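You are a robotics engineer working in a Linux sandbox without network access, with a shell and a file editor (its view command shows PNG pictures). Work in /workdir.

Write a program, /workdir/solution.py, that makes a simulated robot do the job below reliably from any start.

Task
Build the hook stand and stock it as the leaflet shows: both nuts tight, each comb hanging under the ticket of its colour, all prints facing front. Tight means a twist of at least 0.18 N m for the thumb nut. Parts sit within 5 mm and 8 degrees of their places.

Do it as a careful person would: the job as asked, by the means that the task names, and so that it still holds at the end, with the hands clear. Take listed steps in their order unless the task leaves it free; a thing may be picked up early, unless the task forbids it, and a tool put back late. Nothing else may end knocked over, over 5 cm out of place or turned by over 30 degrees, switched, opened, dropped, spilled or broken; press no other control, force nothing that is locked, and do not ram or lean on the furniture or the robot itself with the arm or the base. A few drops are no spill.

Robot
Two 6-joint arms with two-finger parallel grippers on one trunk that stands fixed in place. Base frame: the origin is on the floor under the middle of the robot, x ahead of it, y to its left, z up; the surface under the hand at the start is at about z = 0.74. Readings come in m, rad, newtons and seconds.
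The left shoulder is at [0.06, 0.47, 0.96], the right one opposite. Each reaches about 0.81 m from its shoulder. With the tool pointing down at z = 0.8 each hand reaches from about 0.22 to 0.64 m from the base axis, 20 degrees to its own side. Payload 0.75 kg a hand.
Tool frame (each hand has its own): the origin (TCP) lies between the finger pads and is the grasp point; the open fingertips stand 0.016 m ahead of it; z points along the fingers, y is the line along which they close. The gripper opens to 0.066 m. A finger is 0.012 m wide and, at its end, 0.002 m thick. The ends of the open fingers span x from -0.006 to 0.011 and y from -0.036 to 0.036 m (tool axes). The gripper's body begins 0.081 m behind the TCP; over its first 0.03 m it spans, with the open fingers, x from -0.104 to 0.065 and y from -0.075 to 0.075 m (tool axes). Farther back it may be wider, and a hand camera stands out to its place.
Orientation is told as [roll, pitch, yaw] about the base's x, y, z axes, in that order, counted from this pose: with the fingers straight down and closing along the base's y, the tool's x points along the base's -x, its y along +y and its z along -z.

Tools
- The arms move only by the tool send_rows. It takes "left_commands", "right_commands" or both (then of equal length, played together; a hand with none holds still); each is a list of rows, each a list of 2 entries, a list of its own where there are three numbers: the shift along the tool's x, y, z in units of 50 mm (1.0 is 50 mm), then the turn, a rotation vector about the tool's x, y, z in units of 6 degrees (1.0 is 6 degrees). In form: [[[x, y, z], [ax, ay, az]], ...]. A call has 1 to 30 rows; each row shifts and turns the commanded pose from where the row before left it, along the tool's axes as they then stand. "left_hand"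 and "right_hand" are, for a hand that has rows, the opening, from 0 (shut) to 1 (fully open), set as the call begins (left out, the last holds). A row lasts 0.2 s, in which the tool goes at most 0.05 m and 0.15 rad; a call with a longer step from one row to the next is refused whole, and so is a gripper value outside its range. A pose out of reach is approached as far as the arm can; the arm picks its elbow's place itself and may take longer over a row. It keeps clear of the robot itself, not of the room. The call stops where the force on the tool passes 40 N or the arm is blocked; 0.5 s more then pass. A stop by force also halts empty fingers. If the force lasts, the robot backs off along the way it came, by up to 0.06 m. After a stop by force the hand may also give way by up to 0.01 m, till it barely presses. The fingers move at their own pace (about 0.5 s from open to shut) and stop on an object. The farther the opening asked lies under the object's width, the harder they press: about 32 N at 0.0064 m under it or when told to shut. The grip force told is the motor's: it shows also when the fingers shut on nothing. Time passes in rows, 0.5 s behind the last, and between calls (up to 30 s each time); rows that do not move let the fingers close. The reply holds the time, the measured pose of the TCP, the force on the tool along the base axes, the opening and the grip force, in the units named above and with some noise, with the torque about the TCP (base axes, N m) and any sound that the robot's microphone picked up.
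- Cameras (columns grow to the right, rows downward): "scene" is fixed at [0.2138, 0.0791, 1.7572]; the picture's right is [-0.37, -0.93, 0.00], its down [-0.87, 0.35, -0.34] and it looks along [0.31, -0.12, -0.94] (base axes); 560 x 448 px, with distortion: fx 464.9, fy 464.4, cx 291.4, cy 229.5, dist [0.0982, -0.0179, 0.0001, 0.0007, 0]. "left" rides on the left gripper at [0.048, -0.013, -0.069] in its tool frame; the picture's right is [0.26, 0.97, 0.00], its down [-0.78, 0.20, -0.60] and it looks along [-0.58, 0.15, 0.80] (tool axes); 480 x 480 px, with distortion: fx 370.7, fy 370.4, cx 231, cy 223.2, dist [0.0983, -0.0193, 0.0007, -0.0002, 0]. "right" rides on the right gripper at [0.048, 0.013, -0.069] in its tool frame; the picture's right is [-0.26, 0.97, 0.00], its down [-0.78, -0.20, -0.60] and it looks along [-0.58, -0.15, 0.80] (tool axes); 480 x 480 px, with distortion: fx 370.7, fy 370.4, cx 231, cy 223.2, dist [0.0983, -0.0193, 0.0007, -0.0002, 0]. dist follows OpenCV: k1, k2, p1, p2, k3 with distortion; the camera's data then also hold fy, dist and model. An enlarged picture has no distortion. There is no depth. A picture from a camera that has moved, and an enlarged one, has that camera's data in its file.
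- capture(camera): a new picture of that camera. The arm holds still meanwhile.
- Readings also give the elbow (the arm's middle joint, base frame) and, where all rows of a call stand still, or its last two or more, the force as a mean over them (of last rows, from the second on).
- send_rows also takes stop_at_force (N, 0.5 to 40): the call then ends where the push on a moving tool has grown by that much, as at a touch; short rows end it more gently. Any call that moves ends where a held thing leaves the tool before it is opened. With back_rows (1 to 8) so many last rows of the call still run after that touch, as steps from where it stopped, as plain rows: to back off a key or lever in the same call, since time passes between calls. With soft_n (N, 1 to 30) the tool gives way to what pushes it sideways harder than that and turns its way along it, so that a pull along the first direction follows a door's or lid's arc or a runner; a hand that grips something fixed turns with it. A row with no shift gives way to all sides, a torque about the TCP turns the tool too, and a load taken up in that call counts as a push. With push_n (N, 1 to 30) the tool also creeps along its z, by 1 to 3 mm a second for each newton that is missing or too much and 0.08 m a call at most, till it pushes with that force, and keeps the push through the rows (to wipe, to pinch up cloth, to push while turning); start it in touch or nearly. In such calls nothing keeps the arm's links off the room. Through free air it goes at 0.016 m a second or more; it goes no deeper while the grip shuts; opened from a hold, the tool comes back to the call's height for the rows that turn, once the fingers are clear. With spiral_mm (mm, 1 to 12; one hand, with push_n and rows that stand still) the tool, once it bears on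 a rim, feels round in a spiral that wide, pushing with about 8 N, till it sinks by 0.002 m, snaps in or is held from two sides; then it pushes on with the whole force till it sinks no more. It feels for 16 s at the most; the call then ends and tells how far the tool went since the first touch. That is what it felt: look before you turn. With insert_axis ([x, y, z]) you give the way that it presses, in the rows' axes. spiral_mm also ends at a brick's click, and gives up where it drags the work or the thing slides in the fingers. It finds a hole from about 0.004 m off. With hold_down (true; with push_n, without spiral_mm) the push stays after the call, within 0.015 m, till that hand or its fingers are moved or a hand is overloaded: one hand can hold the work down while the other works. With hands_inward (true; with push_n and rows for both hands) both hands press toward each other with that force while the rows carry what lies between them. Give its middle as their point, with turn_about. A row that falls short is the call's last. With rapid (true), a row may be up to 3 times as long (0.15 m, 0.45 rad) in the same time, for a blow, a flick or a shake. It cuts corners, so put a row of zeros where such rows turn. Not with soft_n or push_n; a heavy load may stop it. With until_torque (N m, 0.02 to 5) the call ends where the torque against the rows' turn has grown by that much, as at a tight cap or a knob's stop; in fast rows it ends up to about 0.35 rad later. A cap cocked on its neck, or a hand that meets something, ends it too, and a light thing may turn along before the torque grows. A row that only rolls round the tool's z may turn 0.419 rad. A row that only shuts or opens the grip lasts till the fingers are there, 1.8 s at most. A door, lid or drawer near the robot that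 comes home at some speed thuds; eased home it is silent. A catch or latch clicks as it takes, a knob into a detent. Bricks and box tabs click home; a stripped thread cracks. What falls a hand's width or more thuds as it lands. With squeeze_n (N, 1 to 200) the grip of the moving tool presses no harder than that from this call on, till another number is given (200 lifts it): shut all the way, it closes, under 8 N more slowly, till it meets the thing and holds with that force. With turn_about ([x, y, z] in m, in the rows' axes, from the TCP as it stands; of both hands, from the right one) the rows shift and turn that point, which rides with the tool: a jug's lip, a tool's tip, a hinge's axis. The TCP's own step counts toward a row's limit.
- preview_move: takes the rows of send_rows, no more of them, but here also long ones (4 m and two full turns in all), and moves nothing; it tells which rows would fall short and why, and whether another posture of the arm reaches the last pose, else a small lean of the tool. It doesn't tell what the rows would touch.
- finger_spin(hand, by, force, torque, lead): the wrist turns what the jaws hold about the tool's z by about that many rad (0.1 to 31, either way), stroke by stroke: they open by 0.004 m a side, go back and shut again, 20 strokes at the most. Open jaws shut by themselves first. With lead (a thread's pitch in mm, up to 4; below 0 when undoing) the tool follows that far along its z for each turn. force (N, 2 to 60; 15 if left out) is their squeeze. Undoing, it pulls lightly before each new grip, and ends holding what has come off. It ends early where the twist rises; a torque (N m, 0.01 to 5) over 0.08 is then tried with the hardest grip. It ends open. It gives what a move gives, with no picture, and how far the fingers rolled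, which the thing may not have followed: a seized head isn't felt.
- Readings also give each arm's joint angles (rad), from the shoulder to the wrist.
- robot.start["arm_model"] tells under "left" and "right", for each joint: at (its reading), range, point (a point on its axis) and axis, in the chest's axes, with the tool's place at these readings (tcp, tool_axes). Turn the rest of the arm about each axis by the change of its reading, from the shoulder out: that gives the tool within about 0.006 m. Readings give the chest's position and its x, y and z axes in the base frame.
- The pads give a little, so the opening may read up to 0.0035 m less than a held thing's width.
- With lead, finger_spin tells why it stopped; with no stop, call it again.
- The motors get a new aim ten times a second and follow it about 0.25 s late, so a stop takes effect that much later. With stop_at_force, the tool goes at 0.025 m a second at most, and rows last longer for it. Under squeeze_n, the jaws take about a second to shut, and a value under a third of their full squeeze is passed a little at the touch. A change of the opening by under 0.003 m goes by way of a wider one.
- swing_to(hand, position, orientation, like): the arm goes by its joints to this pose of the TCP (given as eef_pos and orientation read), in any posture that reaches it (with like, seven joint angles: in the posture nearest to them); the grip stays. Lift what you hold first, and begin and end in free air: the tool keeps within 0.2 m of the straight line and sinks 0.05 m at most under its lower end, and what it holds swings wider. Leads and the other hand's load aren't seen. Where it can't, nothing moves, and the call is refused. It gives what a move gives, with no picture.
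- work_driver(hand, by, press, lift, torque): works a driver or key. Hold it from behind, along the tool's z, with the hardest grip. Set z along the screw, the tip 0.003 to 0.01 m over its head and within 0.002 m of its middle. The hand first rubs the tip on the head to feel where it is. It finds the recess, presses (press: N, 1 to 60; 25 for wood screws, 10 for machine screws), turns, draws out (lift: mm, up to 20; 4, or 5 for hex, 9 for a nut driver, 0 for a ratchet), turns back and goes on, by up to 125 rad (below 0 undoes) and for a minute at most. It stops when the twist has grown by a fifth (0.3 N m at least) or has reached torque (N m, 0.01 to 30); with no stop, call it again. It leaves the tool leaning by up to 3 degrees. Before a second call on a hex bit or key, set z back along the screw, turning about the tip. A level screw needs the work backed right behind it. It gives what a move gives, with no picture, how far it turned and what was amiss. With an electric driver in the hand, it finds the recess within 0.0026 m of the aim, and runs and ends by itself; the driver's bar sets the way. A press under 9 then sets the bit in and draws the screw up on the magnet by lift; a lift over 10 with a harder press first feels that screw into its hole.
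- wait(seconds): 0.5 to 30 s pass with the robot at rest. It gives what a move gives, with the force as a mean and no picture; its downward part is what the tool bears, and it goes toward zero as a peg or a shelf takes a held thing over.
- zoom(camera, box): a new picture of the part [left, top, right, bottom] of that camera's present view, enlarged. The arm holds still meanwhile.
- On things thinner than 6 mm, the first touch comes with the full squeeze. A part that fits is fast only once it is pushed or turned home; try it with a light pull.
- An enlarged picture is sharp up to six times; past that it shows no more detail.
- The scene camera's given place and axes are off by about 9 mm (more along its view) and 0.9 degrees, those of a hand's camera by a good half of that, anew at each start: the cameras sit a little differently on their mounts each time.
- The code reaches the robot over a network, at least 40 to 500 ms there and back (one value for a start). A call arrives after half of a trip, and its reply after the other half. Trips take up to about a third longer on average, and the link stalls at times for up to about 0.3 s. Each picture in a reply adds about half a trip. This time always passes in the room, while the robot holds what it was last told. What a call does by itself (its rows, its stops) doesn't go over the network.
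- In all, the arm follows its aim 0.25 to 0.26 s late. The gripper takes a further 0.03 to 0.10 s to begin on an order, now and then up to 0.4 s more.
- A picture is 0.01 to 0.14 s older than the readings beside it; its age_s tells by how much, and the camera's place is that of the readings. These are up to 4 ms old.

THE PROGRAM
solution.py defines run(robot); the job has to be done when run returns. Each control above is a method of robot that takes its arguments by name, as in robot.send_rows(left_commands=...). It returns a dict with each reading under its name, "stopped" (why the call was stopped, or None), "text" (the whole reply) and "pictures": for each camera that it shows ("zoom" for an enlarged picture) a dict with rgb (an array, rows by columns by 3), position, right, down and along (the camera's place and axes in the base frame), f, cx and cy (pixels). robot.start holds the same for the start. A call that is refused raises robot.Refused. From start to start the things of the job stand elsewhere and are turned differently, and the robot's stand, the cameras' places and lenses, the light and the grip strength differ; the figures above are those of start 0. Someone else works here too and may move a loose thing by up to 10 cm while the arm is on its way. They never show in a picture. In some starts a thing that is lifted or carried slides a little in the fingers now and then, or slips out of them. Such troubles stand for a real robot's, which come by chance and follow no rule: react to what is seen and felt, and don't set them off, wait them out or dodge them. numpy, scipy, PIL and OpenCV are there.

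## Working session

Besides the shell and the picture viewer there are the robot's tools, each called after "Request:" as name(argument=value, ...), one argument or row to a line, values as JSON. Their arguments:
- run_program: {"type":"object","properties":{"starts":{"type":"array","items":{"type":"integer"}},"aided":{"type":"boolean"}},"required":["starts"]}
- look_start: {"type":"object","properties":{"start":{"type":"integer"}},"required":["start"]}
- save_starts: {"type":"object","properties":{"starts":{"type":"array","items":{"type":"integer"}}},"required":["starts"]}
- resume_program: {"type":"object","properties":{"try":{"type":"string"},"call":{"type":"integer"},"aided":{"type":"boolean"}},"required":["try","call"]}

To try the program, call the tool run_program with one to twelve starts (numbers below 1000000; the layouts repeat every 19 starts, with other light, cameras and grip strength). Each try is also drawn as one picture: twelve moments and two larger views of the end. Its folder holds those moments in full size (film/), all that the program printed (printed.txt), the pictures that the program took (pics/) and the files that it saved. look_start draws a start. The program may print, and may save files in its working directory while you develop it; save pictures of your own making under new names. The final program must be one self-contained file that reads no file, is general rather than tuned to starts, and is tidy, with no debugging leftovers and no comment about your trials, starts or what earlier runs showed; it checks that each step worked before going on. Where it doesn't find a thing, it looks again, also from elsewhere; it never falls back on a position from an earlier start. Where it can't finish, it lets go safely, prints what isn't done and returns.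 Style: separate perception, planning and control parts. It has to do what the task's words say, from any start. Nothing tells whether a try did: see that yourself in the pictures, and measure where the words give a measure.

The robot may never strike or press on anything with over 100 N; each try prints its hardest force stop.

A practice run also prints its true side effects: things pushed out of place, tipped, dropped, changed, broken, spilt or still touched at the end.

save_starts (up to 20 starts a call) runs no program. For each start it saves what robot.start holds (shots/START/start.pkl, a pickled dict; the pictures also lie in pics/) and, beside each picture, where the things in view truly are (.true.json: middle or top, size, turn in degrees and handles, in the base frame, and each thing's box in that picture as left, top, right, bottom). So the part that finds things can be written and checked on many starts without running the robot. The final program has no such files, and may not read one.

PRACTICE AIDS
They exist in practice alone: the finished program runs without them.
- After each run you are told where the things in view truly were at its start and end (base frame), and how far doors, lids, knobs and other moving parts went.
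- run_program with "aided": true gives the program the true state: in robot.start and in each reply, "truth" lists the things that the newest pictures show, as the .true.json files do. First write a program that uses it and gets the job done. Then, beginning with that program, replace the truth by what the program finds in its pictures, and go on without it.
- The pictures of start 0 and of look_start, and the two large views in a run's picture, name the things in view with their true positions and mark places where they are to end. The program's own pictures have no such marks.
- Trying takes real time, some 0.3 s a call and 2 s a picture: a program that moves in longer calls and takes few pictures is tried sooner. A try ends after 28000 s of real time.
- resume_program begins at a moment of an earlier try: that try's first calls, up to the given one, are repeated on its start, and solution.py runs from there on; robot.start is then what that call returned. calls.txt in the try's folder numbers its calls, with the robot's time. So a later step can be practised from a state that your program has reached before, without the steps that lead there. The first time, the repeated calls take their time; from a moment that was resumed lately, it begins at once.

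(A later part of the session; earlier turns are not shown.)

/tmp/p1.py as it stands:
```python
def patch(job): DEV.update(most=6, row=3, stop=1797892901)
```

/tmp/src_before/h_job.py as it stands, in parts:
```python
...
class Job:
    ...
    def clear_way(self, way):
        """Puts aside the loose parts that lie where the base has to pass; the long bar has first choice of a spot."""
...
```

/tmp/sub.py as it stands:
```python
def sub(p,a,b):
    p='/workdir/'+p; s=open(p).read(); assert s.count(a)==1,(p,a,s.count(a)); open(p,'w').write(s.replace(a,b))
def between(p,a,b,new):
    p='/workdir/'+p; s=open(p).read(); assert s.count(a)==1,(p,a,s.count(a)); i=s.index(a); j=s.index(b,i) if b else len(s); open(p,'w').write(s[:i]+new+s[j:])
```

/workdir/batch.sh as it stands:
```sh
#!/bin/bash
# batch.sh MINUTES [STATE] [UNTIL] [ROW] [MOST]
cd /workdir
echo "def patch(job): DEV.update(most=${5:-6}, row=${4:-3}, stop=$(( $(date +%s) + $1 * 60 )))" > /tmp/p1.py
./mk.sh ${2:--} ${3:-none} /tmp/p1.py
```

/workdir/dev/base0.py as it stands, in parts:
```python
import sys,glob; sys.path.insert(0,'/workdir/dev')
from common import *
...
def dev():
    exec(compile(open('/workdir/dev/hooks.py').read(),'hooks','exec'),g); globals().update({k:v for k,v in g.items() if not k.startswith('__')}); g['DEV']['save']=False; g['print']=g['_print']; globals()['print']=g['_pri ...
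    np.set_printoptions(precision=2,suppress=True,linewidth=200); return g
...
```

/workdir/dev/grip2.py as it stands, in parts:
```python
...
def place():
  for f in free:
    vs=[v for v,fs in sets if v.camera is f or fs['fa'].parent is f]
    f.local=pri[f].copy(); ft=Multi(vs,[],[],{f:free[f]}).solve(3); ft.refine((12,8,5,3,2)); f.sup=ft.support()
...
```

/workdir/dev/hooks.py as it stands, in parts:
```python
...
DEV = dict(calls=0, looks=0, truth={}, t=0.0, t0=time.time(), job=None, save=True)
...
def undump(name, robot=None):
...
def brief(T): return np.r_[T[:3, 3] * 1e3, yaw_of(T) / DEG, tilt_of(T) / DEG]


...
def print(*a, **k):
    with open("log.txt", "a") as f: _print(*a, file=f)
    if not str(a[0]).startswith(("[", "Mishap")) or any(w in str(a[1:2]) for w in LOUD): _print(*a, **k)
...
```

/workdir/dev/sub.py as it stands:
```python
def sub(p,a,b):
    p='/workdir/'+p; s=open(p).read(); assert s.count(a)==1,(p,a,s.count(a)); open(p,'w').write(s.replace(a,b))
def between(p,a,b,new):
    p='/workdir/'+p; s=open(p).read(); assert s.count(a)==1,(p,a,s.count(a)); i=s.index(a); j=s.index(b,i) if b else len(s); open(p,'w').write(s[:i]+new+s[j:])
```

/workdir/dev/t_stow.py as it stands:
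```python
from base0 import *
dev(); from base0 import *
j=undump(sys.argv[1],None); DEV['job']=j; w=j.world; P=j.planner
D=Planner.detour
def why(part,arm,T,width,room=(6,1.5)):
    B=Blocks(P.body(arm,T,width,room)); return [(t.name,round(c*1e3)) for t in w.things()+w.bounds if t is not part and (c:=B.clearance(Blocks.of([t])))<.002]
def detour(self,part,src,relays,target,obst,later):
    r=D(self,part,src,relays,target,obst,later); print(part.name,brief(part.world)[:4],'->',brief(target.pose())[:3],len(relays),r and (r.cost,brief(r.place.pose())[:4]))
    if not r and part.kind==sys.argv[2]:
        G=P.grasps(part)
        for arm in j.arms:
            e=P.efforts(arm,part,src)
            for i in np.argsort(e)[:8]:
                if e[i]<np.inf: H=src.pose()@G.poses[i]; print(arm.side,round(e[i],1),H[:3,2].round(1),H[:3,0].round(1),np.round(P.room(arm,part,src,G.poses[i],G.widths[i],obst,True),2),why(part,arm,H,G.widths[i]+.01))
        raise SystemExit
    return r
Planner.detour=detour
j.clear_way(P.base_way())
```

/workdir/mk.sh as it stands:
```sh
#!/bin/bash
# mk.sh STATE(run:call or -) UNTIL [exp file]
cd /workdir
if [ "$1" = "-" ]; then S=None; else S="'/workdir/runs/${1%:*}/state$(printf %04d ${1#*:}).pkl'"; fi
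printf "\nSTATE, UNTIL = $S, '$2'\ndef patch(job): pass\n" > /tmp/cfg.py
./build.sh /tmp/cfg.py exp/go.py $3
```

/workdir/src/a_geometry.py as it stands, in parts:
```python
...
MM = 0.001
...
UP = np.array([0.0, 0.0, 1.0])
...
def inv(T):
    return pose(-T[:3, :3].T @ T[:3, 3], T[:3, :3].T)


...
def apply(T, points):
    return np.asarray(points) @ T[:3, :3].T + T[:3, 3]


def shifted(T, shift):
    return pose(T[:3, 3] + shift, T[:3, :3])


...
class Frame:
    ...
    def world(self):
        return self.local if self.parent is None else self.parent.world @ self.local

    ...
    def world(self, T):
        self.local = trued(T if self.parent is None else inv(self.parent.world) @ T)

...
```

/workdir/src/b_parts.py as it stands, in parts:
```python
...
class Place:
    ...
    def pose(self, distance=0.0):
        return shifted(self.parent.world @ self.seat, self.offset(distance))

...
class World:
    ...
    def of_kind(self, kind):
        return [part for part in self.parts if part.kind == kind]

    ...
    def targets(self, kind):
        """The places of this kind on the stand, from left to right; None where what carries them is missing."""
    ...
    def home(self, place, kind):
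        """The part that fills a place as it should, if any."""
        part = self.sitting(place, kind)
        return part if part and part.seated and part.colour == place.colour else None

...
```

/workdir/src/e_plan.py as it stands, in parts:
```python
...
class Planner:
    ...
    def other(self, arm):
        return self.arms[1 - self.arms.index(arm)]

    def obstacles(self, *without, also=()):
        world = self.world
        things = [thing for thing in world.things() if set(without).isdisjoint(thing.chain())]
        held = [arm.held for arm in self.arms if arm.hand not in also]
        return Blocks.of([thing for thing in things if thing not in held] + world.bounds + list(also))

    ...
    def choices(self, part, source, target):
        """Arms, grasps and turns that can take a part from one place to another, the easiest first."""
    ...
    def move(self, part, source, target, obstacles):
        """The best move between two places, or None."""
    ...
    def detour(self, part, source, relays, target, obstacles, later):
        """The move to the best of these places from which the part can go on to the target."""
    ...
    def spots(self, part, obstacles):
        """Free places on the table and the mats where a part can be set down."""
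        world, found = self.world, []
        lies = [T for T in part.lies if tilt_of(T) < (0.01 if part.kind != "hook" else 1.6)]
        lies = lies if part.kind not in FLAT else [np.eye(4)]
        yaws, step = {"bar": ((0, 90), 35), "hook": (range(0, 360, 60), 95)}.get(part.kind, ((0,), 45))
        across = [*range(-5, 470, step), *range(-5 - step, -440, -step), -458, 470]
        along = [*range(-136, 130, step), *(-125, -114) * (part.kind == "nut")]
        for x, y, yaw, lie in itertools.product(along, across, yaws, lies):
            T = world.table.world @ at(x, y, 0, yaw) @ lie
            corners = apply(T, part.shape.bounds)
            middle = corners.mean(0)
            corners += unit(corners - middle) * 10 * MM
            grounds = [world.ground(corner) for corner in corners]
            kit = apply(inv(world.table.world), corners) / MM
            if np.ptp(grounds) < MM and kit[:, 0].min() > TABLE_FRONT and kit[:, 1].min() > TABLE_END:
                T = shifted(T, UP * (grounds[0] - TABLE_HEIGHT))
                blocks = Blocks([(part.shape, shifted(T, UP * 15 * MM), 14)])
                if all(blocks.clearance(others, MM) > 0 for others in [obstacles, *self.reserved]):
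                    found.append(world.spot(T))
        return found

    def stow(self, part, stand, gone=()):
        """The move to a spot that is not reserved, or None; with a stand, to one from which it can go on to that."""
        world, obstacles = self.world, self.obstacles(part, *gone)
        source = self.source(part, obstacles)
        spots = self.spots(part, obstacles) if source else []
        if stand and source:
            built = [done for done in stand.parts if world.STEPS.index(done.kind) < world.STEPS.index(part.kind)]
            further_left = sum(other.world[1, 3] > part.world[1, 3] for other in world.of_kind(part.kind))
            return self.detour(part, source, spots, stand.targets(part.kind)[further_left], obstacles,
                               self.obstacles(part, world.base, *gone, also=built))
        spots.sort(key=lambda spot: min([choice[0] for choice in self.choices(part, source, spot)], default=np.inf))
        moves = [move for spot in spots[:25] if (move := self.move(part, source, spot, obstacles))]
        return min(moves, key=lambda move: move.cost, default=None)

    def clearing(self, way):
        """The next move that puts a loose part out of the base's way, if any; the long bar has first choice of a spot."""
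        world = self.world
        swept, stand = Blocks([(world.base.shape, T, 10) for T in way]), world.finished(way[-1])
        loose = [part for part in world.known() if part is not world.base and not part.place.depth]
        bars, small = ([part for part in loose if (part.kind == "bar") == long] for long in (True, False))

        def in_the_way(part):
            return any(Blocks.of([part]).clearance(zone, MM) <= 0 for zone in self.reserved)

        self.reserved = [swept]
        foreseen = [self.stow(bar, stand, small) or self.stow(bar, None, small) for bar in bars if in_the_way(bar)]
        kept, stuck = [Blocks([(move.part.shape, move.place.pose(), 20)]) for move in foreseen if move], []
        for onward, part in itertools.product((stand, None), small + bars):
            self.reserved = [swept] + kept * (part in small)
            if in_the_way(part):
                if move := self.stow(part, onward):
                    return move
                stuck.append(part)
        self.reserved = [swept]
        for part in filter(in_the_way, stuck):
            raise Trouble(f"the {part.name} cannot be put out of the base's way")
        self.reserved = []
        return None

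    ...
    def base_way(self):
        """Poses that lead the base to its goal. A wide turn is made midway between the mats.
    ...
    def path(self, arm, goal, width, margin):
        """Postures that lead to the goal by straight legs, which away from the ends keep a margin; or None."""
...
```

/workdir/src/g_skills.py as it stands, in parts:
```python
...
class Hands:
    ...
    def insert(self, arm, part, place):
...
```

```bash
cd /workdir && python3 - <<'EOF'
import sys; sys.path.insert(0, "/workdir/dev")
from sub import *
sub("src/e_plan.py", '''        moves = [move for spot in spots[:25] if (move := self.move(part, source, spot, obstacles))]
        return min(moves, key=lambda move: move.cost, default=None)
''', '''        trips = [(there.cost + home.cost, there) for spot in spots[:40]
                 if (there := self.move(part, source, spot, obstacles))
                 and (home := self.move(part, there.place, source, obstacles))]
        return min(trips, key=lambda trip: trip[0], default=(0, None))[1]
''')
sub("dev/t_stow.py", "j.clear_way(P.base_way())", "P.clearing(P.base_way())")
EOF
cd dev; python3 - <<'EOF'
from base0 import *
dev(); from base0 import *
j=undump('/tmp/dry/029_start16@4.pkl',None); DEV['job']=j; w=j.world; P=j.planner
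import time; t=time.time()
try: m=P.clearing(P.base_way()); print(m.part.name,m.arm.side,m.cost,brief(m.place.pose()),time.time()-t)
except Trouble as e: print(e)
n=[p for p in w.of_kind('nut') if p.world[1,3]<0][0]; ob=P.obstacles(n)
print([tuple((apply(inv(w.table.world),s.pose()[:3,3])[:2]*1e3).round().astype(int).tolist()) for s in P.spots(n,ob)])
EOF
```

```text
nut right 1.6720145684216747 [ 480.21 -310.61  746.    -90.67    0.  ] 5.840751647949219
[(-46, 265), (-46, 310), (-46, 445), (-46, 470), (-1, 445), (-1, 470), (44, 445), (44, -230), (44, -275), (44, -320), (44, 470), (89, 445), (89, 470)]
```

```bash
cd /workdir && python3 - <<'EOF'
import sys; sys.path.insert(0, "/workdir/dev")
from sub import *
between("src/e_plan.py", "    def stow(self, part, stand, gone=()):", "    def clearing(self, way):", '''    def stow(self, part, stand, onward, gone=()):
        """The move to a spot that is not reserved, or None. When its turn comes, the part can be taken up there;
        with onward, it can go straight to its place on this stand."""
        world, obstacles = self.world, self.obstacles(part, *gone)
        built = [done for done in stand.parts if world.STEPS.index(done.kind) < world.STEPS.index(part.kind)]
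        source, later = self.source(part, obstacles), self.obstacles(part, world.base, *gone, also=built)
        spots = self.spots(part, obstacles) if source else []
        if onward and spots:
            further_left = sum(other.world[1, 3] > part.world[1, 3] for other in world.of_kind(part.kind))
            return self.detour(part, source, spots, stand.targets(part.kind)[further_left], obstacles, later)
        spots.sort(key=lambda spot: min([choice[0] for choice in self.choices(part, source, spot)], default=np.inf))
        trips = [(there.cost + again.cost, there) for spot in spots[:40]
                 if (there := self.move(part, source, spot, obstacles))
                 and (again := self.move(part, there.place, there.place, later))]
        return min(trips, key=lambda trip: trip[0], default=(0, None))[1]

''')
sub("src/e_plan.py", '''        foreseen = [self.stow(bar, stand, small) or self.stow(bar, None, small) for bar in bars if in_the_way(bar)]
''', '''        foreseen = [self.stow(bar, stand, True, small) or self.stow(bar, stand, False, small)
                    for bar in filter(in_the_way, bars)]
''')
sub("src/e_plan.py", "in itertools.product((stand, None), small + bars):", "in itertools.product((True, False), small + bars):")
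sub("src/e_plan.py", "if move := self.stow(part, onward):", "if move := self.stow(part, stand, onward):")
sub("src/e_plan.py", "shifted(T, UP * 15 * MM), 14)])", "shifted(T, UP * 21 * MM), 14)])")
EOF
cd dev;  printf "%s\n" 029_start16 030_start{31,26,37} | timeout 570 xargs -P2 -I{} sh -c 'python3 dry.py {} 2>&1 | cut -c1-330'
```

```text
Mishap: no hook can be brought to its place.
Mishap: no hook can be brought to its place.
029_start16 steps 20 calls 395 69s nutL4.9 nutR4.3 barR4.3 SLIDE SLIDE uprL3.3 uprR2.1 uprL0.4 panL1.3 barR0.7 nutL1.3 nutR0.7 hooR0.9 hooR0.5 hooR0.3 TROUB TROUB
The stand is built and stocked.
030_start31 steps 29 calls 661 142s nutL4.4 barL9.6 nutR6.6 SLIDE SLIDE uprL2.7 uprL0.1 panL0.1 barL2.2 nutL0.5 nutR0.7 hooR4.1 hooL2.5 hooR1.4 hooR0.6 hooR0.4 comR2.7 comR0.6 comR2.2 comR0.4 ticL0.6 ticL0.2 ticL0.1 ticL0.0 sigL0.6
The stand is built and stocked.
030_start26 steps 28 calls 639 102s nutL4.2 nutR4.0 barR6.0 SLIDE SLIDE uprL2.8 uprL0.1 panL0.2 barR1.6 nutL0.5 nutR0.5 hooR2.8 hooR0.9 hooR0.5 hooR0.3 comR0.7 comR0.5 comR0.6 comR0.3 ticL1.2 ticL0.4 ticL0.2 ticL0.0 sigL0.6
The stand is built and stocked.
030_start37 steps 28 calls 634 120s nutR4.1 nutL4.0 barL4.4 SLIDE uprL1.6 uprL0.1 panL0.1 barL0.9 nutL0.5 nutR0.5 hooR4.1 hooL2.5 hooR1.1 hooR0.6 hooR0.3 comR0.9 comR0.5 comR0.6 comR0.4 ticL0.8 ticL0.4 ticL0.1 ticL0.0 sigL0.6
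```

```bash
cd /workdir && ./batch.sh 58
```

```text
(no output)
```

Request:
run_program(
  starts=[20,26,27,31,29,24],
  aided=true,
)

```text
start 20: the program ran to its end; ended at 970 s after 585 calls; force stops 0; side effects: none; picture: runs/031_start20/film.png
truly, at the start (base frame, m): hook stand base middle [0.464, -0.115, 0.762], turned -89.0 degrees; upright middle [0.555, 0.145, 0.829], turned -90.0 degrees; upright middle [0.555, 0.205, 0.829], turned -90.0 degrees; dotted back panel middle [0.42, 0.28, 0.812], turned 0.0 degrees; hook bar middle [0.358, -0.092, 0.751], turned 92.0 degrees; display hook middle [0.334, -0.333, 0.779], turned -90.0 degrees; green comb middle [0.547, -0.435, 0.801], turned -90.0 degrees; green ticket middle [0.365, 0.14, 0.766], turned -90.0 degrees; display hook middle [0.334, -0.385, 0.779], turned -90.0 degrees; pink comb middle [0.467, -0.355, 0.801], turned -90.0 degrees; pink ticket middle [0.445, 0.14, 0.766], turned -90.0 degrees; display hook middle [0.334, -0.437, 0.779], turned -90.0 degrees; orange comb middle [0.547, -0.355, 0.801], turned -90.0 degrees; orange ticket middle [0.365, 0.21, 0.766], turned -90.0 degrees; display hook middle [0.334, -0.489, 0.779], turned -90.0 degrees; purple comb middle [0.467, -0.435, 0.801], turned -90.0 degrees
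truly, at the end (base frame, m): hook stand base middle [0.372, -0.077, 0.762], turned -84.0 degrees; upright middle [0.399, 0.077, 0.837], turned -84.0 degrees; upright middle [0.431, -0.221, 0.837], turned -174.0 degrees; dotted back panel middle [0.418, -0.072, 0.82], turned -84.0 degrees; hook bar middle [0.415, -0.072, 0.901], turned -84.0 degrees; display hook middle [0.334, -0.333, 0.779], turned -90.0 degrees; green comb middle [0.547, -0.435, 0.801], turned -90.0 degrees; green ticket middle [0.365, 0.14, 0.766], turned -90.0 degrees; display hook middle [0.334, -0.385, 0.779], turned -90.0 degrees; pink comb middle [0.467, -0.355, 0.801], turned -90.0 degrees; pink ticket middle [0.445, 0.14, 0.766], turned -90.0 degrees; display hook middle [0.334, -0.437, 0.779], turned -90.0 degrees; orange comb middle [0.547, -0.355, 0.801], turned -90.0 degrees; orange ticket middle [0.365, 0.21, 0.766], turned -90.0 degrees; display hook middle [0.334, -0.489, 0.779], turned -90.0 degrees; purple comb middle [0.467, -0.435, 0.801], turned -90.0 degrees
[488 738s 718r] TROUBLE Trouble('something is in the way of the left hand') ['carry:2614', 'carry:2483', 'regrip:2424', 'step_to:2156']
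[582 968s 947r] TROUBLE Trouble('no upright can be brought to its place') ['work:2686', 'stepping:2950', 'advance:2665', 'fill:2637']
[585 968s 949r] TROUBLE Trouble('no upright can be brought to its place') ['work:2686', 'stepping:2950', 'advance:2665', 'fill:2637']
halted at upright call 585
real 949 cpu 217

start 26: the program ran to its end; ended at 2343 s after 1460 calls; force stops 0; side effects: none; picture: runs/031_start26/film.png
truly, at the start (base frame, m): hook stand base middle [0.562, 0.025, 0.762], turned 93.0 degrees; upright middle [0.605, 0.245, 0.829], turned -90.0 degrees; upright middle [0.605, 0.305, 0.829], turned -90.0 degrees; dotted back panel middle [0.47, 0.38, 0.812], turned 0.0 degrees; hook bar middle [0.453, -0.015, 0.751], turned -91.0 degrees; display hook middle [0.384, -0.233, 0.779], turned -90.0 degrees; green comb middle [0.597, -0.335, 0.801], turned -90.0 degrees; green ticket middle [0.415, 0.24, 0.766], turned -90.0 degrees; display hook middle [0.384, -0.285, 0.779], turned -90.0 degrees; pink comb middle [0.517, -0.255, 0.801], turned -90.0 degrees; pink ticket middle [0.495, 0.24, 0.766], turned -90.0 degrees; display hook middle [0.384, -0.337, 0.779], turned -90.0 degrees; orange comb middle [0.597, -0.255, 0.801], turned -90.0 degrees; orange ticket middle [0.415, 0.31, 0.766], turned -90.0 degrees; display hook middle [0.384, -0.389, 0.779], turned -90.0 degrees; purple comb middle [0.517, -0.335, 0.801], turned -90.0 degrees
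truly, at the end (base frame, m): hook stand base middle [0.396, 0.001, 0.762], turned -91.0 degrees; upright middle [0.436, -0.149, 0.837], turned 179.0 degrees; upright middle [0.441, 0.15, 0.837], turned -92.0 degrees; dotted back panel middle [0.441, 0.001, 0.82], turned -91.0 degrees; hook bar middle [0.439, 0.0, 0.9], turned -91.0 degrees; display hook middle [0.402, -0.034, 0.902], turned -91.0 degrees; green comb middle [0.391, 0.103, 0.854], turned -89.0 degrees; green ticket middle [0.438, 0.103, 0.933], turned -91.0 degrees; display hook middle [0.401, -0.1, 0.902], turned -91.0 degrees; pink comb middle [0.393, 0.034, 0.855], turned -90.0 degrees; pink ticket middle [0.437, 0.034, 0.933], turned -91.0 degrees; display hook middle [0.403, 0.034, 0.902], turned -91.0 degrees; orange comb middle [0.389, -0.034, 0.854], turned -91.0 degrees; orange ticket middle [0.436, -0.034, 0.933], turned -91.0 degrees; display hook middle [0.404, 0.103, 0.902], turned -91.0 degrees; purple comb middle [0.388, -0.1, 0.854], turned -91.0 degrees
[179 279s 304r] TROUBLE Missing('the base is not where it should be') ['move_base:2607', 'slide:2258', 'grip:2245', 'approach:2228']
[1117 1732s 1890r] TROUBLE Trouble('something is in the way of the left hand') ['insert:2394', 'line_up:2357', 'glide:2342', 'step_to:2156']
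[1125 1745s 1911r] TROUBLE Trouble('something is in the way of the left hand') ['insert:2394', 'line_up:2348', 'glide:2342', 'step_to:2156']
[1388 2194s 2424r] TROUBLE Missing('the purple comb is not where it should be') ['carry:2488', 'pick:2290', 'grip:2245', 'approach:2228']
[1394 2206s 2438r] TROUBLE Missing('the purple comb is not where it should be') ['carry:2488', 'pick:2290', 'grip:2245', 'approach:2228']
The stand is built and stocked.
real 2605 cpu 610

start 27: the program ran to its end; ended at 1923 s after 1264 calls; force stops 0; side effects: none; picture: runs/031_start27/film.png
truly, at the start (base frame, m): hook stand base middle [0.543, 0.086, 0.762], turned -89.0 degrees; upright middle [0.605, 0.345, 0.829], turned -90.0 degrees; upright middle [0.605, 0.405, 0.829], turned -90.0 degrees; dotted back panel middle [0.47, 0.48, 0.812], turned 0.0 degrees; hook bar middle [0.396, 0.1, 0.751], turned -91.0 degrees; display hook middle [0.384, -0.133, 0.779], turned -90.0 degrees; green comb middle [0.597, -0.235, 0.801], turned -90.0 degrees; green ticket middle [0.415, 0.34, 0.766], turned -90.0 degrees; display hook middle [0.384, -0.185, 0.779], turned -90.0 degrees; pink comb middle [0.517, -0.155, 0.801], turned -90.0 degrees; pink ticket middle [0.495, 0.34, 0.766], turned -90.0 degrees; display hook middle [0.384, -0.237, 0.779], turned -90.0 degrees; orange comb middle [0.597, -0.155, 0.801], turned -90.0 degrees; orange ticket middle [0.415, 0.41, 0.766], turned -90.0 degrees; display hook middle [0.384, -0.289, 0.779], turned -90.0 degrees; purple comb middle [0.517, -0.235, 0.801], turned -90.0 degrees
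truly, at the end (base frame, m): hook stand base middle [0.379, 0.077, 0.762], turned -91.0 degrees; upright middle [0.423, 0.226, 0.837], turned -91.0 degrees; upright middle [0.42, -0.074, 0.837], turned -92.0 degrees; dotted back panel middle [0.419, 0.076, 0.82], turned -91.0 degrees; hook bar middle [0.421, 0.075, 0.9], turned 90.0 degrees; display hook middle [0.384, 0.04, 0.902], turned -90.0 degrees; green comb middle [0.371, 0.177, 0.854], turned -92.0 degrees; green ticket middle [0.419, 0.176, 0.933], turned -90.0 degrees; display hook middle [0.384, -0.027, 0.902], turned -90.0 degrees; pink comb middle [0.373, 0.11, 0.854], turned -91.0 degrees; pink ticket middle [0.419, 0.109, 0.933], turned -90.0 degrees; display hook middle [0.385, 0.109, 0.902], turned -90.0 degrees; orange comb middle [0.371, 0.04, 0.854], turned -88.0 degrees; orange ticket middle [0.418, 0.04, 0.933], turned -90.0 degrees; display hook middle [0.385, 0.176, 0.902], turned -90.0 degrees; purple comb middle [0.37, -0.027, 0.854], turned -90.0 degrees
[311 448s 480r] TROUBLE Trouble('something is in the way of the left hand') ['insert:2394', 'line_up:2348', 'glide:2342', 'step_to:2156']
[390 540s 596r] TROUBLE Trouble('something is in the way of the left hand') ['deliver:2470', 'insert:2395', 'push_home:2372', 'step_to:2156']
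[609 934s 974r] TROUBLE Trouble('something is in the way of the right hand') ['insert:2394', 'line_up:2348', 'glide:2342', 'step_to:2156']
[1017 1529s 1759r] TROUBLE Trouble('something is in the way of the left hand') ['insert:2394', 'line_up:2348', 'glide:2342', 'step_to:2156']
The stand is built and stocked.
real 2226 cpu 525

start 31: the program ran to its end; ended at 2028 s after 1368 calls; force stops 0; side effects: none; picture: runs/031_start31/film.png
truly, at the start (base frame, m): hook stand base middle [0.62, 0.049, 0.762], turned -91.0 degrees; upright middle [0.655, 0.295, 0.829], turned -90.0 degrees; upright middle [0.655, 0.355, 0.829], turned -90.0 degrees; dotted back panel middle [0.52, 0.43, 0.812], turned 0.0 degrees; hook bar middle [0.453, 0.045, 0.751], turned -89.0 degrees; display hook middle [0.434, -0.183, 0.779], turned -90.0 degrees; green comb middle [0.647, -0.285, 0.801], turned -90.0 degrees; green ticket middle [0.465, 0.29, 0.766], turned -90.0 degrees; display hook middle [0.434, -0.235, 0.779], turned -90.0 degrees; pink comb middle [0.567, -0.205, 0.801], turned -90.0 degrees; pink ticket middle [0.545, 0.29, 0.766], turned -90.0 degrees; display hook middle [0.434, -0.287, 0.779], turned -90.0 degrees; orange comb middle [0.647, -0.205, 0.801], turned -90.0 degrees; orange ticket middle [0.465, 0.36, 0.766], turned -90.0 degrees; display hook middle [0.434, -0.339, 0.779], turned -90.0 degrees; purple comb middle [0.567, -0.285, 0.801], turned -90.0 degrees
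truly, at the end (base frame, m): hook stand base middle [0.389, 0.026, 0.762], turned -90.0 degrees; upright middle [0.431, 0.176, 0.837], turned 179.0 degrees; upright middle [0.432, -0.124, 0.837], turned 179.0 degrees; dotted back panel middle [0.434, 0.026, 0.82], turned -90.0 degrees; hook bar middle [0.431, 0.026, 0.9], turned 90.0 degrees; display hook middle [0.395, -0.076, 0.902], turned -90.0 degrees; green comb middle [0.382, 0.128, 0.854], turned -91.0 degrees; green ticket middle [0.428, 0.128, 0.933], turned -90.0 degrees; display hook middle [0.394, 0.128, 0.902], turned -90.0 degrees; pink comb middle [0.382, 0.061, 0.854], turned -90.0 degrees; pink ticket middle [0.429, 0.061, 0.933], turned -90.0 degrees; display hook middle [0.395, 0.061, 0.902], turned -90.0 degrees; orange comb middle [0.382, -0.007, 0.854], turned -90.0 degrees; orange ticket middle [0.429, -0.006, 0.933], turned -90.0 degrees; display hook middle [0.395, -0.007, 0.902], turned -90.0 degrees; purple comb middle [0.384, -0.076, 0.854], turned -90.0 degrees
[323 468s 492r] TROUBLE Trouble('something is in the way of the left hand') ['insert:2394', 'line_up:2348', 'glide:2342', 'step_to:2156']
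[572 757s 836r] TROUBLE Trouble('the nut does not go in') ['carry:2614', 'carry:2489', 'deliver:2470', 'insert:2401']
[970 1444s 1626r] TROUBLE Trouble('something is in the way of the right hand') ['pick:2290', 'grip:2245', 'approach:2238', 'step_to:2156']
The stand is built and stocked.
real 2255 cpu 490

start 29: the program ran to its end; ended at 114 s after 44 calls; force stops 0; side effects: none; picture: runs/031_start29/film.png
truly, at the start (base frame, m): hook stand base middle [0.549, 0.093, 0.762], turned 86.0 degrees; upright middle [0.605, 0.345, 0.829], turned -90.0 degrees; upright middle [0.605, 0.405, 0.829], turned -90.0 degrees; dotted back panel middle [0.47, 0.48, 0.812], turned 0.0 degrees; hook bar middle [0.411, 0.098, 0.751], turned -100.0 degrees; display hook middle [0.384, -0.133, 0.779], turned -90.0 degrees; green comb middle [0.597, -0.235, 0.801], turned -90.0 degrees; green ticket middle [0.415, 0.34, 0.766], turned -90.0 degrees; display hook middle [0.384, -0.185, 0.779], turned -90.0 degrees; pink comb middle [0.517, -0.155, 0.801], turned -90.0 degrees; pink ticket middle [0.495, 0.34, 0.766], turned -90.0 degrees; display hook middle [0.384, -0.237, 0.779], turned -90.0 degrees; orange comb middle [0.597, -0.155, 0.801], turned -90.0 degrees; orange ticket middle [0.415, 0.41, 0.766], turned -90.0 degrees; display hook middle [0.384, -0.289, 0.779], turned -90.0 degrees; purple comb middle [0.517, -0.235, 0.801], turned -90.0 degrees
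truly, at the end (base frame, m): hook stand base middle [0.549, 0.093, 0.762], turned 86.0 degrees; upright middle [0.605, 0.345, 0.829], turned -90.0 degrees; upright middle [0.605, 0.405, 0.829], turned -90.0 degrees; dotted back panel middle [0.47, 0.48, 0.812], turned 0.0 degrees; hook bar middle [0.411, 0.098, 0.751], turned -100.0 degrees; display hook middle [0.384, -0.133, 0.779], turned -90.0 degrees; green comb middle [0.597, -0.235, 0.801], turned -90.0 degrees; green ticket middle [0.415, 0.34, 0.766], turned -90.0 degrees; display hook middle [0.384, -0.185, 0.779], turned -90.0 degrees; pink comb middle [0.517, -0.155, 0.801], turned -90.0 degrees; pink ticket middle [0.495, 0.34, 0.766], turned -90.0 degrees; display hook middle [0.384, -0.237, 0.779], turned -90.0 degrees; orange comb middle [0.597, -0.155, 0.801], turned -90.0 degrees; orange ticket middle [0.415, 0.41, 0.766], turned -90.0 degrees; display hook middle [0.384, -0.289, 0.779], turned -90.0 degrees; purple comb middle [0.517, -0.235, 0.801], turned -90.0 degrees
[30 75s 108r] TROUBLE Missing('the nut is not where it should be') ['carry:2488', 'pick:2290', 'grip:2245', 'approach:2228']
[37 91s 131r] TROUBLE Missing('the nut is not where it should be') ['carry:2488', 'pick:2290', 'grip:2245', 'approach:2228']
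[44 113s 160r] TROUBLE Missing('the nut is not where it should be') ['carry:2488', 'pick:2290', 'grip:2245', 'approach:2228']
halted at upright call 44
real 160 cpu 54

start 24: the program ran to its end; ended at 708 s after 506 calls; force stops 0; side effects: none; picture: runs/031_start24/film.png
truly, at the start (base frame, m): hook stand base middle [0.507, -0.009, 0.762], turned -80.0 degrees; upright middle [0.605, 0.245, 0.829], turned -90.0 degrees; upright middle [0.605, 0.305, 0.829], turned -90.0 degrees; dotted back panel middle [0.47, 0.38, 0.812], turned 0.0 degrees; hook bar middle [0.292, -0.134, 0.751], turned -88.0 degrees; display hook middle [0.384, -0.233, 0.779], turned -90.0 degrees; green comb middle [0.597, -0.335, 0.801], turned -90.0 degrees; green ticket middle [0.415, 0.24, 0.766], turned -90.0 degrees; display hook middle [0.384, -0.285, 0.779], turned -90.0 degrees; pink comb middle [0.517, -0.255, 0.801], turned -90.0 degrees; pink ticket middle [0.495, 0.24, 0.766], turned -90.0 degrees; display hook middle [0.384, -0.337, 0.779], turned -90.0 degrees; orange comb middle [0.597, -0.255, 0.801], turned -90.0 degrees; orange ticket middle [0.415, 0.31, 0.766], turned -90.0 degrees; display hook middle [0.384, -0.389, 0.779], turned -90.0 degrees; purple comb middle [0.517, -0.335, 0.801], turned -90.0 degrees
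truly, at the end (base frame, m): hook stand base middle [0.379, -0.012, 0.762], turned -90.0 degrees; upright middle [0.42, -0.162, 0.837], turned -1.0 degrees; upright middle [0.422, 0.138, 0.837], turned 180.0 degrees; dotted back panel middle [0.422, -0.011, 0.82], turned -90.0 degrees; hook bar middle [0.419, -0.011, 0.917], turned 89.0 degrees; display hook middle [0.384, -0.233, 0.779], turned -90.0 degrees; green comb middle [0.597, -0.335, 0.801], turned -90.0 degrees; green ticket middle [0.415, 0.24, 0.766], turned -90.0 degrees; display hook middle [0.384, -0.285, 0.779], turned -90.0 degrees; pink comb middle [0.517, -0.255, 0.801], turned -90.0 degrees; pink ticket middle [0.495, 0.24, 0.766], turned -90.0 degrees; display hook middle [0.384, -0.337, 0.779], turned -90.0 degrees; orange comb middle [0.597, -0.255, 0.801], turned -90.0 degrees; orange ticket middle [0.415, 0.31, 0.766], turned -90.0 degrees; display hook middle [0.384, -0.389, 0.779], turned -90.0 degrees; purple comb middle [0.517, -0.335, 0.801], turned -90.0 degrees
[201 331s 359r] TROUBLE Trouble('something is in the way of the left hand') ['insert:2394', 'line_up:2357', 'glide:2342', 'step_to:2156']
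[219 349s 380r] TROUBLE Trouble('something is in the way of the left hand') ['insert:2394', 'line_up:2357', 'glide:2342', 'step_to:2156']
[490 682s 734r] TROUBLE Trouble('something is in the way of the right hand') ['deliver:2470', 'insert:2400', 'glide:2342', 'step_to:2156']
[499 685s 751r] TROUBLE Missing('the bar is not where it should be') ['stepping:2950', 'advance:2649', 'disengage:2501', 'check:2460']
[506 708s 764r] TROUBLE Missing('the bar is not where it should be') ['carry:2488', 'pick:2290', 'grip:2245', 'approach:2228']
halted at bar call 506
real 764 cpu 165
```

```bash
cd /workdir; ls runs/031_start27/film | tr '\n' ' '; for s in 20 26 27 31 24; do grep -c . runs/031_start$s/log.txt; done; cat > dev/ctx.sh <<'EOF'
#!/bin/bash
# ctx.sh RUN FROM TO  (call numbers)
awk -v a=$2 -v b=$3 '{n=substr($1,2)+0; if (n>=a && n<=b) print}' /workdir/runs/$1/log.txt | sed -E 's/ [0-9]+s [0-9]+r\]/]/; s/  +/ /g; s/\[ /[/g; s/ \]/]/g' | grep -v "CHECKPOINT\| path \| route " | cut -c1-${4:-200}
EOF
chmod +x dev/ctx.sh; dev/ctx.sh 031_start27 300 313; dev/ctx.sh 031_start27 383 390;  dev/ctx.sh 031_start27 603 609; dev/ctx.sh 031_start27 1011 1017
```

```text
00_0s.png 01_59s.png 02_103s.png 03_202s.png 04_327s.png 05_453s.png 06_700s.png 07_911s.png 08_1125s.png 09_1390s.png 10_1636s.png 11_1923s.png 659
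1668
1426
1496
557
[300] truth dotted back panel [420. 76. 841.] -91.0 0 moved 9
[300] step err [-1.4 -0.8 -1.3] 0.3d lag [0.9 -3.5 -10.3 -7.5 7.1 6.1] F [11. -11.2 -0.1] s 21.8 off [-1.9 -0.8 -0.4 -1. -0.8 0.4]
[301] truth dotted back panel [422. 78. 840.] -92.0 0 moved 3
[301] step err [0.6 1.8 -0.3] 0.5d lag [-1.3 -2.1 -13.7 -8.5 7.1 -5.1] F [-12.3 11.9 -2.] s 20.8 off [1.7 1.8 0.3 -0.6 1.8 -0.3]
[306] look48 x1.0 089_zoom:0.62/291 090_zoom:0.66/517 091_zoom:0.72/470 092_zoom:0.81/374 093_left:0.71/250 | panel:0.74/339 base:0.72/1030 | left hand [-0.4 0.4 -0.2 -0.1 -0.2 0.]; right hand [-0.6 -
[306] watch: s 21.0 off [2.1 1.6 -0.2 -1.6 1.6 0.] turn 0.8 spread [1. 0.7 1.2 0.4 0.9 0.3]
[307] truth dotted back panel [424. 75. 839.] -90.0 0 moved 4
[307] step err [1.7 -1.1 0.5] 0.4d lag [-5.1 -10. 1.3 -3.6 -0.9 -4.1] F [-11.9 12.6 -2.1] s 20.5 off [1.1 -1.1 -0.5 2.4 -1.1 0.4]
[308] truth dotted back panel [421. 75. 836.] -91.0 0 moved 4
[308] step err [-0.7 -0.3 -2.5] 0.3d lag [-2.5 -17.2 6.2 -6.2 -3.1 -0.3] F [12.9 -12.2 -0.7] s 17.0 off [-0.7 -0.3 0.7 -0.6 -0.3 -0.6]
[309] truth dotted back panel [419. 78. 846.] -91.0 1 moved 11
[309] step err [-3.2 2.9 -4.9] 0.9d lag [-1.1 -23.1 1.2 -8.5 -6.9 -0.1] F [-1.3 0.7 -7.2] s 26.8 off [-3.1 2.8 1.5 -3.7 2.8 -1.5]
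[310] truth dotted back panel [424. 74. 847.] -91.0 1 moved 6
[311] TROUBLE Trouble('something is in the way of the left hand') ['insert:2394', 'line_up:2348', 'glide:2342', 'step_to:2156']
[312] truth dotted back panel [386. 76. 858.] -91.0 1 moved 3
[313] truth dotted back panel [386. 75. 863.] -91.0 0 moved 5
[313] lookout False 1.4s
[384] look55 x1.0 125_zoom:0.66/1038 126_zoom:0.67/311 127_zoom:0.67/724 128_zoom:0.74/561 129_left:0.62/656 | bar:0.62/997 base:0.75/790 | left hand [-0.2 -0.1 -0.1 -0. -0. -0.]; right hand [-0.2 0.1
[384] watch: s 38.3 off [-1.1 -0.2 -0. -0.8 -0.2 -0.2] turn 0.4 spread [1.9 1.3 2. 0.4 1.5 0.2]
[385] truth hook bar [421. 75. 939.] 89.0 1 moved 2
[385] step err [0.2 0.2 1.4] 0.3d lag [4.4 -4.6 -13.4 -9.6 3.8 2.7] F [-8. 6.6 -2.5] s 38.8 off [-0.2 0.1 -0. 0.1 0.1 -0.2]
[386] truth hook bar [422. 75. 936.] 89.0 1 moved 3
[386] step err [0.2 -0.3 0.2] 0.1d lag [3.8 -5.6 -11.1 -7.5 2.6 2.] F [-8.2 8.1 -2.1] s 36.0 off [0.1 -0.3 0.2 0.1 -0.3 -0.3]
[387] truth hook bar [422. 74. 934.] 89.0 1 moved 2
[387] step err [1.3 -0.9 0.8] 0.2d lag [3.3 -9. -3. -7.5 0.6 2.2] F [-0.9 0.2 2.1] s 33.8 off [1.5 -1. 0.5 1.3 -1. -0.5]
[388] truth hook bar [421. 77. 925.] 89.0 1 moved 10
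[388] step err [-0.4 2.2 -5.5] 0.5d lag [2.6 -10.8 -17.4 -11.5 10.3 3.1] F [14.3 -12.9 -1.1] s 25.3 off [-0.1 2.2 -1.1 -0.8 2.2 1.1]
[389] truth hook bar [422. 77. 922.] 90.0 1 moved 3
[390] truth hook bar [421. 77. 920.] 90.0 1 moved 2
[390] TROUBLE Trouble('something is in the way of the left hand') ['deliver:2470', 'insert:2395', 'push_home:2372', 'step_to:2156']
[605] look72 x1.0 178_zoom:0.43/525 179_zoom:0.55/806 180_left:0.69/861 181_right:0.70/772 | hook:0.42/757 bar:0.51/702 | left hand [-0.5 1.2 0.1 -0.1 -0.1 -0.]; right hand [2.2 0.4 -0.2 -0.3 0.5 -0.1
[605] look73 x3.5 178_zoom:0.60/521 179_zoom:0.62/818 180_left:0.72/871 181_right:0.55/807 | hook:0.51/769 | left hand [-0.2 -0.1 0.1 0. -0. 0.]; right hand [0.1 0. -0. -0. 0.1 0.]; hook [1.8 -3.5 -0.
[605] watch: s 45.0 off [-2.4 4.9 1.8 -2.3 4.9 1.3] turn 1.2 spread [1.5 0.9 0.9 1.7 2. 1.]
[606] truth display hook [385. -28. 941.] -90.0 0 moved 12
[606] step err [2.2 -1.1 -2.4] 0.3d lag [0.3 -2.1 -3.2 -6.3 -3.8 13.5] F [11.2 12. 1.] s 39.5 off [2.2 -1.1 0.1 2.1 -1.1 0.1]
[607] truth display hook [384. -26. 938.] -90.0 1 moved 4
[607] step err [1.8 1.5 4.4] 0.3d lag [-0.6 -4.6 15.7 -1.6 -13.8 10.5] F [2.7 1.8 5.3] s 36.5 off [1.8 1.5 -0. 1.8 1.5 -0.1]
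[608] truth display hook [382. -28. 922.] -91.0 0 moved 16
[609] TROUBLE Trouble('something is in the way of the right hand') ['insert:2394', 'line_up:2348', 'glide:2342', 'step_to:2156']
[1011] step err [-1.4 -1.9 -6.3] 0.8d lag [-4.2 -31.6 17.7 -9.6 -9.7 11.3] F [-0.5 0. -7.1] s 18.0 off [-1.8 -1.8 0.1 -1.8 -1.8 -0.1]
[1012] truth display hook [382. -28. 913.] -89.0 8 moved 2
[1012] truth purple comb [369. -28. 865.] -89.0 4 moved 2
[1015] look129 x1.0 303_zoom:0.43/249 304_zoom:0.35/1018 305_right:0.65/909 306_left:0.61/430 | purple ticket:0.39/155 hook:0.21/324 | left hand [-1.1 0.1 0.6 0.1 -0.1 0.2]; right hand [0.8 -0.8 0.7 -
[1015] look130 x3.5 303_zoom:0.44/250 304_zoom:0.33/1043 305_right:0.65/929 306_left:0.58/447 | purple ticket:0.36/156 | left hand [0.4 0.2 0.1 -0. 0.1 -0.1]; right hand [-0. -0.4 -0.1 0. 0. -0.]; pur
[1015] watch: s 18.3 off [-1.7 -1.4 0.1 -1.5 -1.4 -0.2] turn 1.1 spread [2. 3.4 2.6 5.9 4.6 3.4]
[1016] truth display hook [383. -28. 910.] -90.0 3 moved 3
[1016] truth purple comb [370. -28. 862.] -90.0 4 moved 3
[1017] truth display hook [384. -28. 902.] -90.0 2 moved 3
[1017] truth purple comb [370. -28. 854.] -90.0 2 moved 8
[1017] TROUBLE Trouble('something is in the way of the left hand') ['insert:2394', 'line_up:2348', 'glide:2342', 'step_to:2156']
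```

```bash
cd /workdir && sed -n '300,302p' runs/031_start27/calls.txt | cut -c1-200; dev/ctx.sh 031_start20 425 500 170 | grep -v "truth\|step err" | tail -42
```

```text
300 438.2 s send_rows
301 439.1 s send_rows
302 439.3 s zoom
[436] roll -2.70 -> 2.69 of 2.70 {'until_torque': 0.1} False 0.04
[437] width 45.5 -> 45.9 force 0.0
[438] roll 2.69 -> -2.70 of -2.70 {} False -0.02
[439] width 0.0 -> 26.9 force 9.9
[440] roll -2.70 -> 2.70 of 2.70 {'until_torque': 0.1} False 0.09
[441] width 45.5 -> 45.9 force 0.1
[442] roll 2.70 -> -2.69 of -2.70 {} False -0.01
[443] width 0.0 -> 26.9 force 9.9
[444] roll -2.70 -> 2.69 of 2.70 {'until_torque': 0.1} False 0.03
[445] width 45.5 -> 45.8 force 0.1
[446] roll 2.69 -> -2.70 of -2.70 {} False -0.03
[447] width 0.0 -> 26.7 force 9.4
[448] roll -2.70 -> 2.69 of 2.70 {'until_torque': 0.1} False 0.05
[449] width 45.5 -> 45.8 force 0.1
[450] roll 2.70 -> -2.69 of -2.70 {} False 0.03
[451] width 0.0 -> 26.9 force 9.9
[452] roll -2.70 -> -1.81 of 2.70 {'until_torque': 0.1} True -0.03
[453] width 45.5 -> 45.8 force 0.0
[454] roll -1.82 -> -1.82 of -1.81 {} False -0.03
[457] width 0.0 -> 25.1 force 32.7
[458] roll -1.82 -> -0.73 of -0.71 {'until_torque': 0.28} False 0.09
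[459] width 45.5 -> 45.1 force 0.1
[460] roll -0.73 -> -2.70 of -2.70 {} False -0.02
[462] width 0.0 -> 27.9 force 9.9
[463] roll -2.71 -> 1.90 of 2.70 {'until_torque': 0.1} True -0.02
[464] width 45.5 -> 45.5 force 0.1
[465] roll 1.90 -> 1.21 of 1.20 {} False -0.01
[468] width 0.0 -> 26.3 force 33.0
[469] roll 1.19 -> 1.50 of 2.29 {'until_torque': 0.28} True 0.01
[470] width 45.5 -> 45.3 force 0.0
[473] look62 x1.0 135_zoom:0.65/221 136_left:0.64/495 | nut:0.70/49 | left hand [-0.1 3.4 0.5 0.4 0.1 0.]; nut [-0. 0.3 0.1 0.4 -0.2 21.3]; base [-0.1 0.1 -0.1 -0. -0.1 0
[473] done; misfit [3.9 21.4] False
[473] CARRY nut left cost 4.25 width 28 open [45.5 45.5] from [422. 73.5 912.3 21.5 0.8] to [422. 73.2 908.4 0.1 0.5] depth 11 z [0.1 0.1 -10.] [0.1 0. -10.] xz -0.0 stra
[476] look63 x1.0 137_left:0.74/617 | nut:0.78/45 | left hand [3.9 -2.4 0.9 0.2 -0.2 0.]; nut [0. -0.1 -0.1 -1.1 0. 0.9]; base [-0.4 0. 0. -0. -0. -0.] 0.6s
[480] look64 x1.0 138_left:0.69/632 | nut:0.77/59 | left hand [0.5 0. -0.3 0.2 0. 0.1]; nut [0. -0.1 -0.3 -1.1 -0.3 0.3]; base [0.4 -0.6 0. 0. 0. -0.] 0.9s
[485] width 45.5 -> 45.5 force 0.1
[486] roll -2.79 -> 2.69 of 2.70 {} False 0.12
[488] TROUBLE Trouble('something is in the way of the left hand') ['carry:2614', 'carry:2483', 'regrip:2424', 'step_to:2156']
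[489] width 45.5 -> 43.4 force 0.0
[494] absent base
[494] absent upright
[494] absent nut
```

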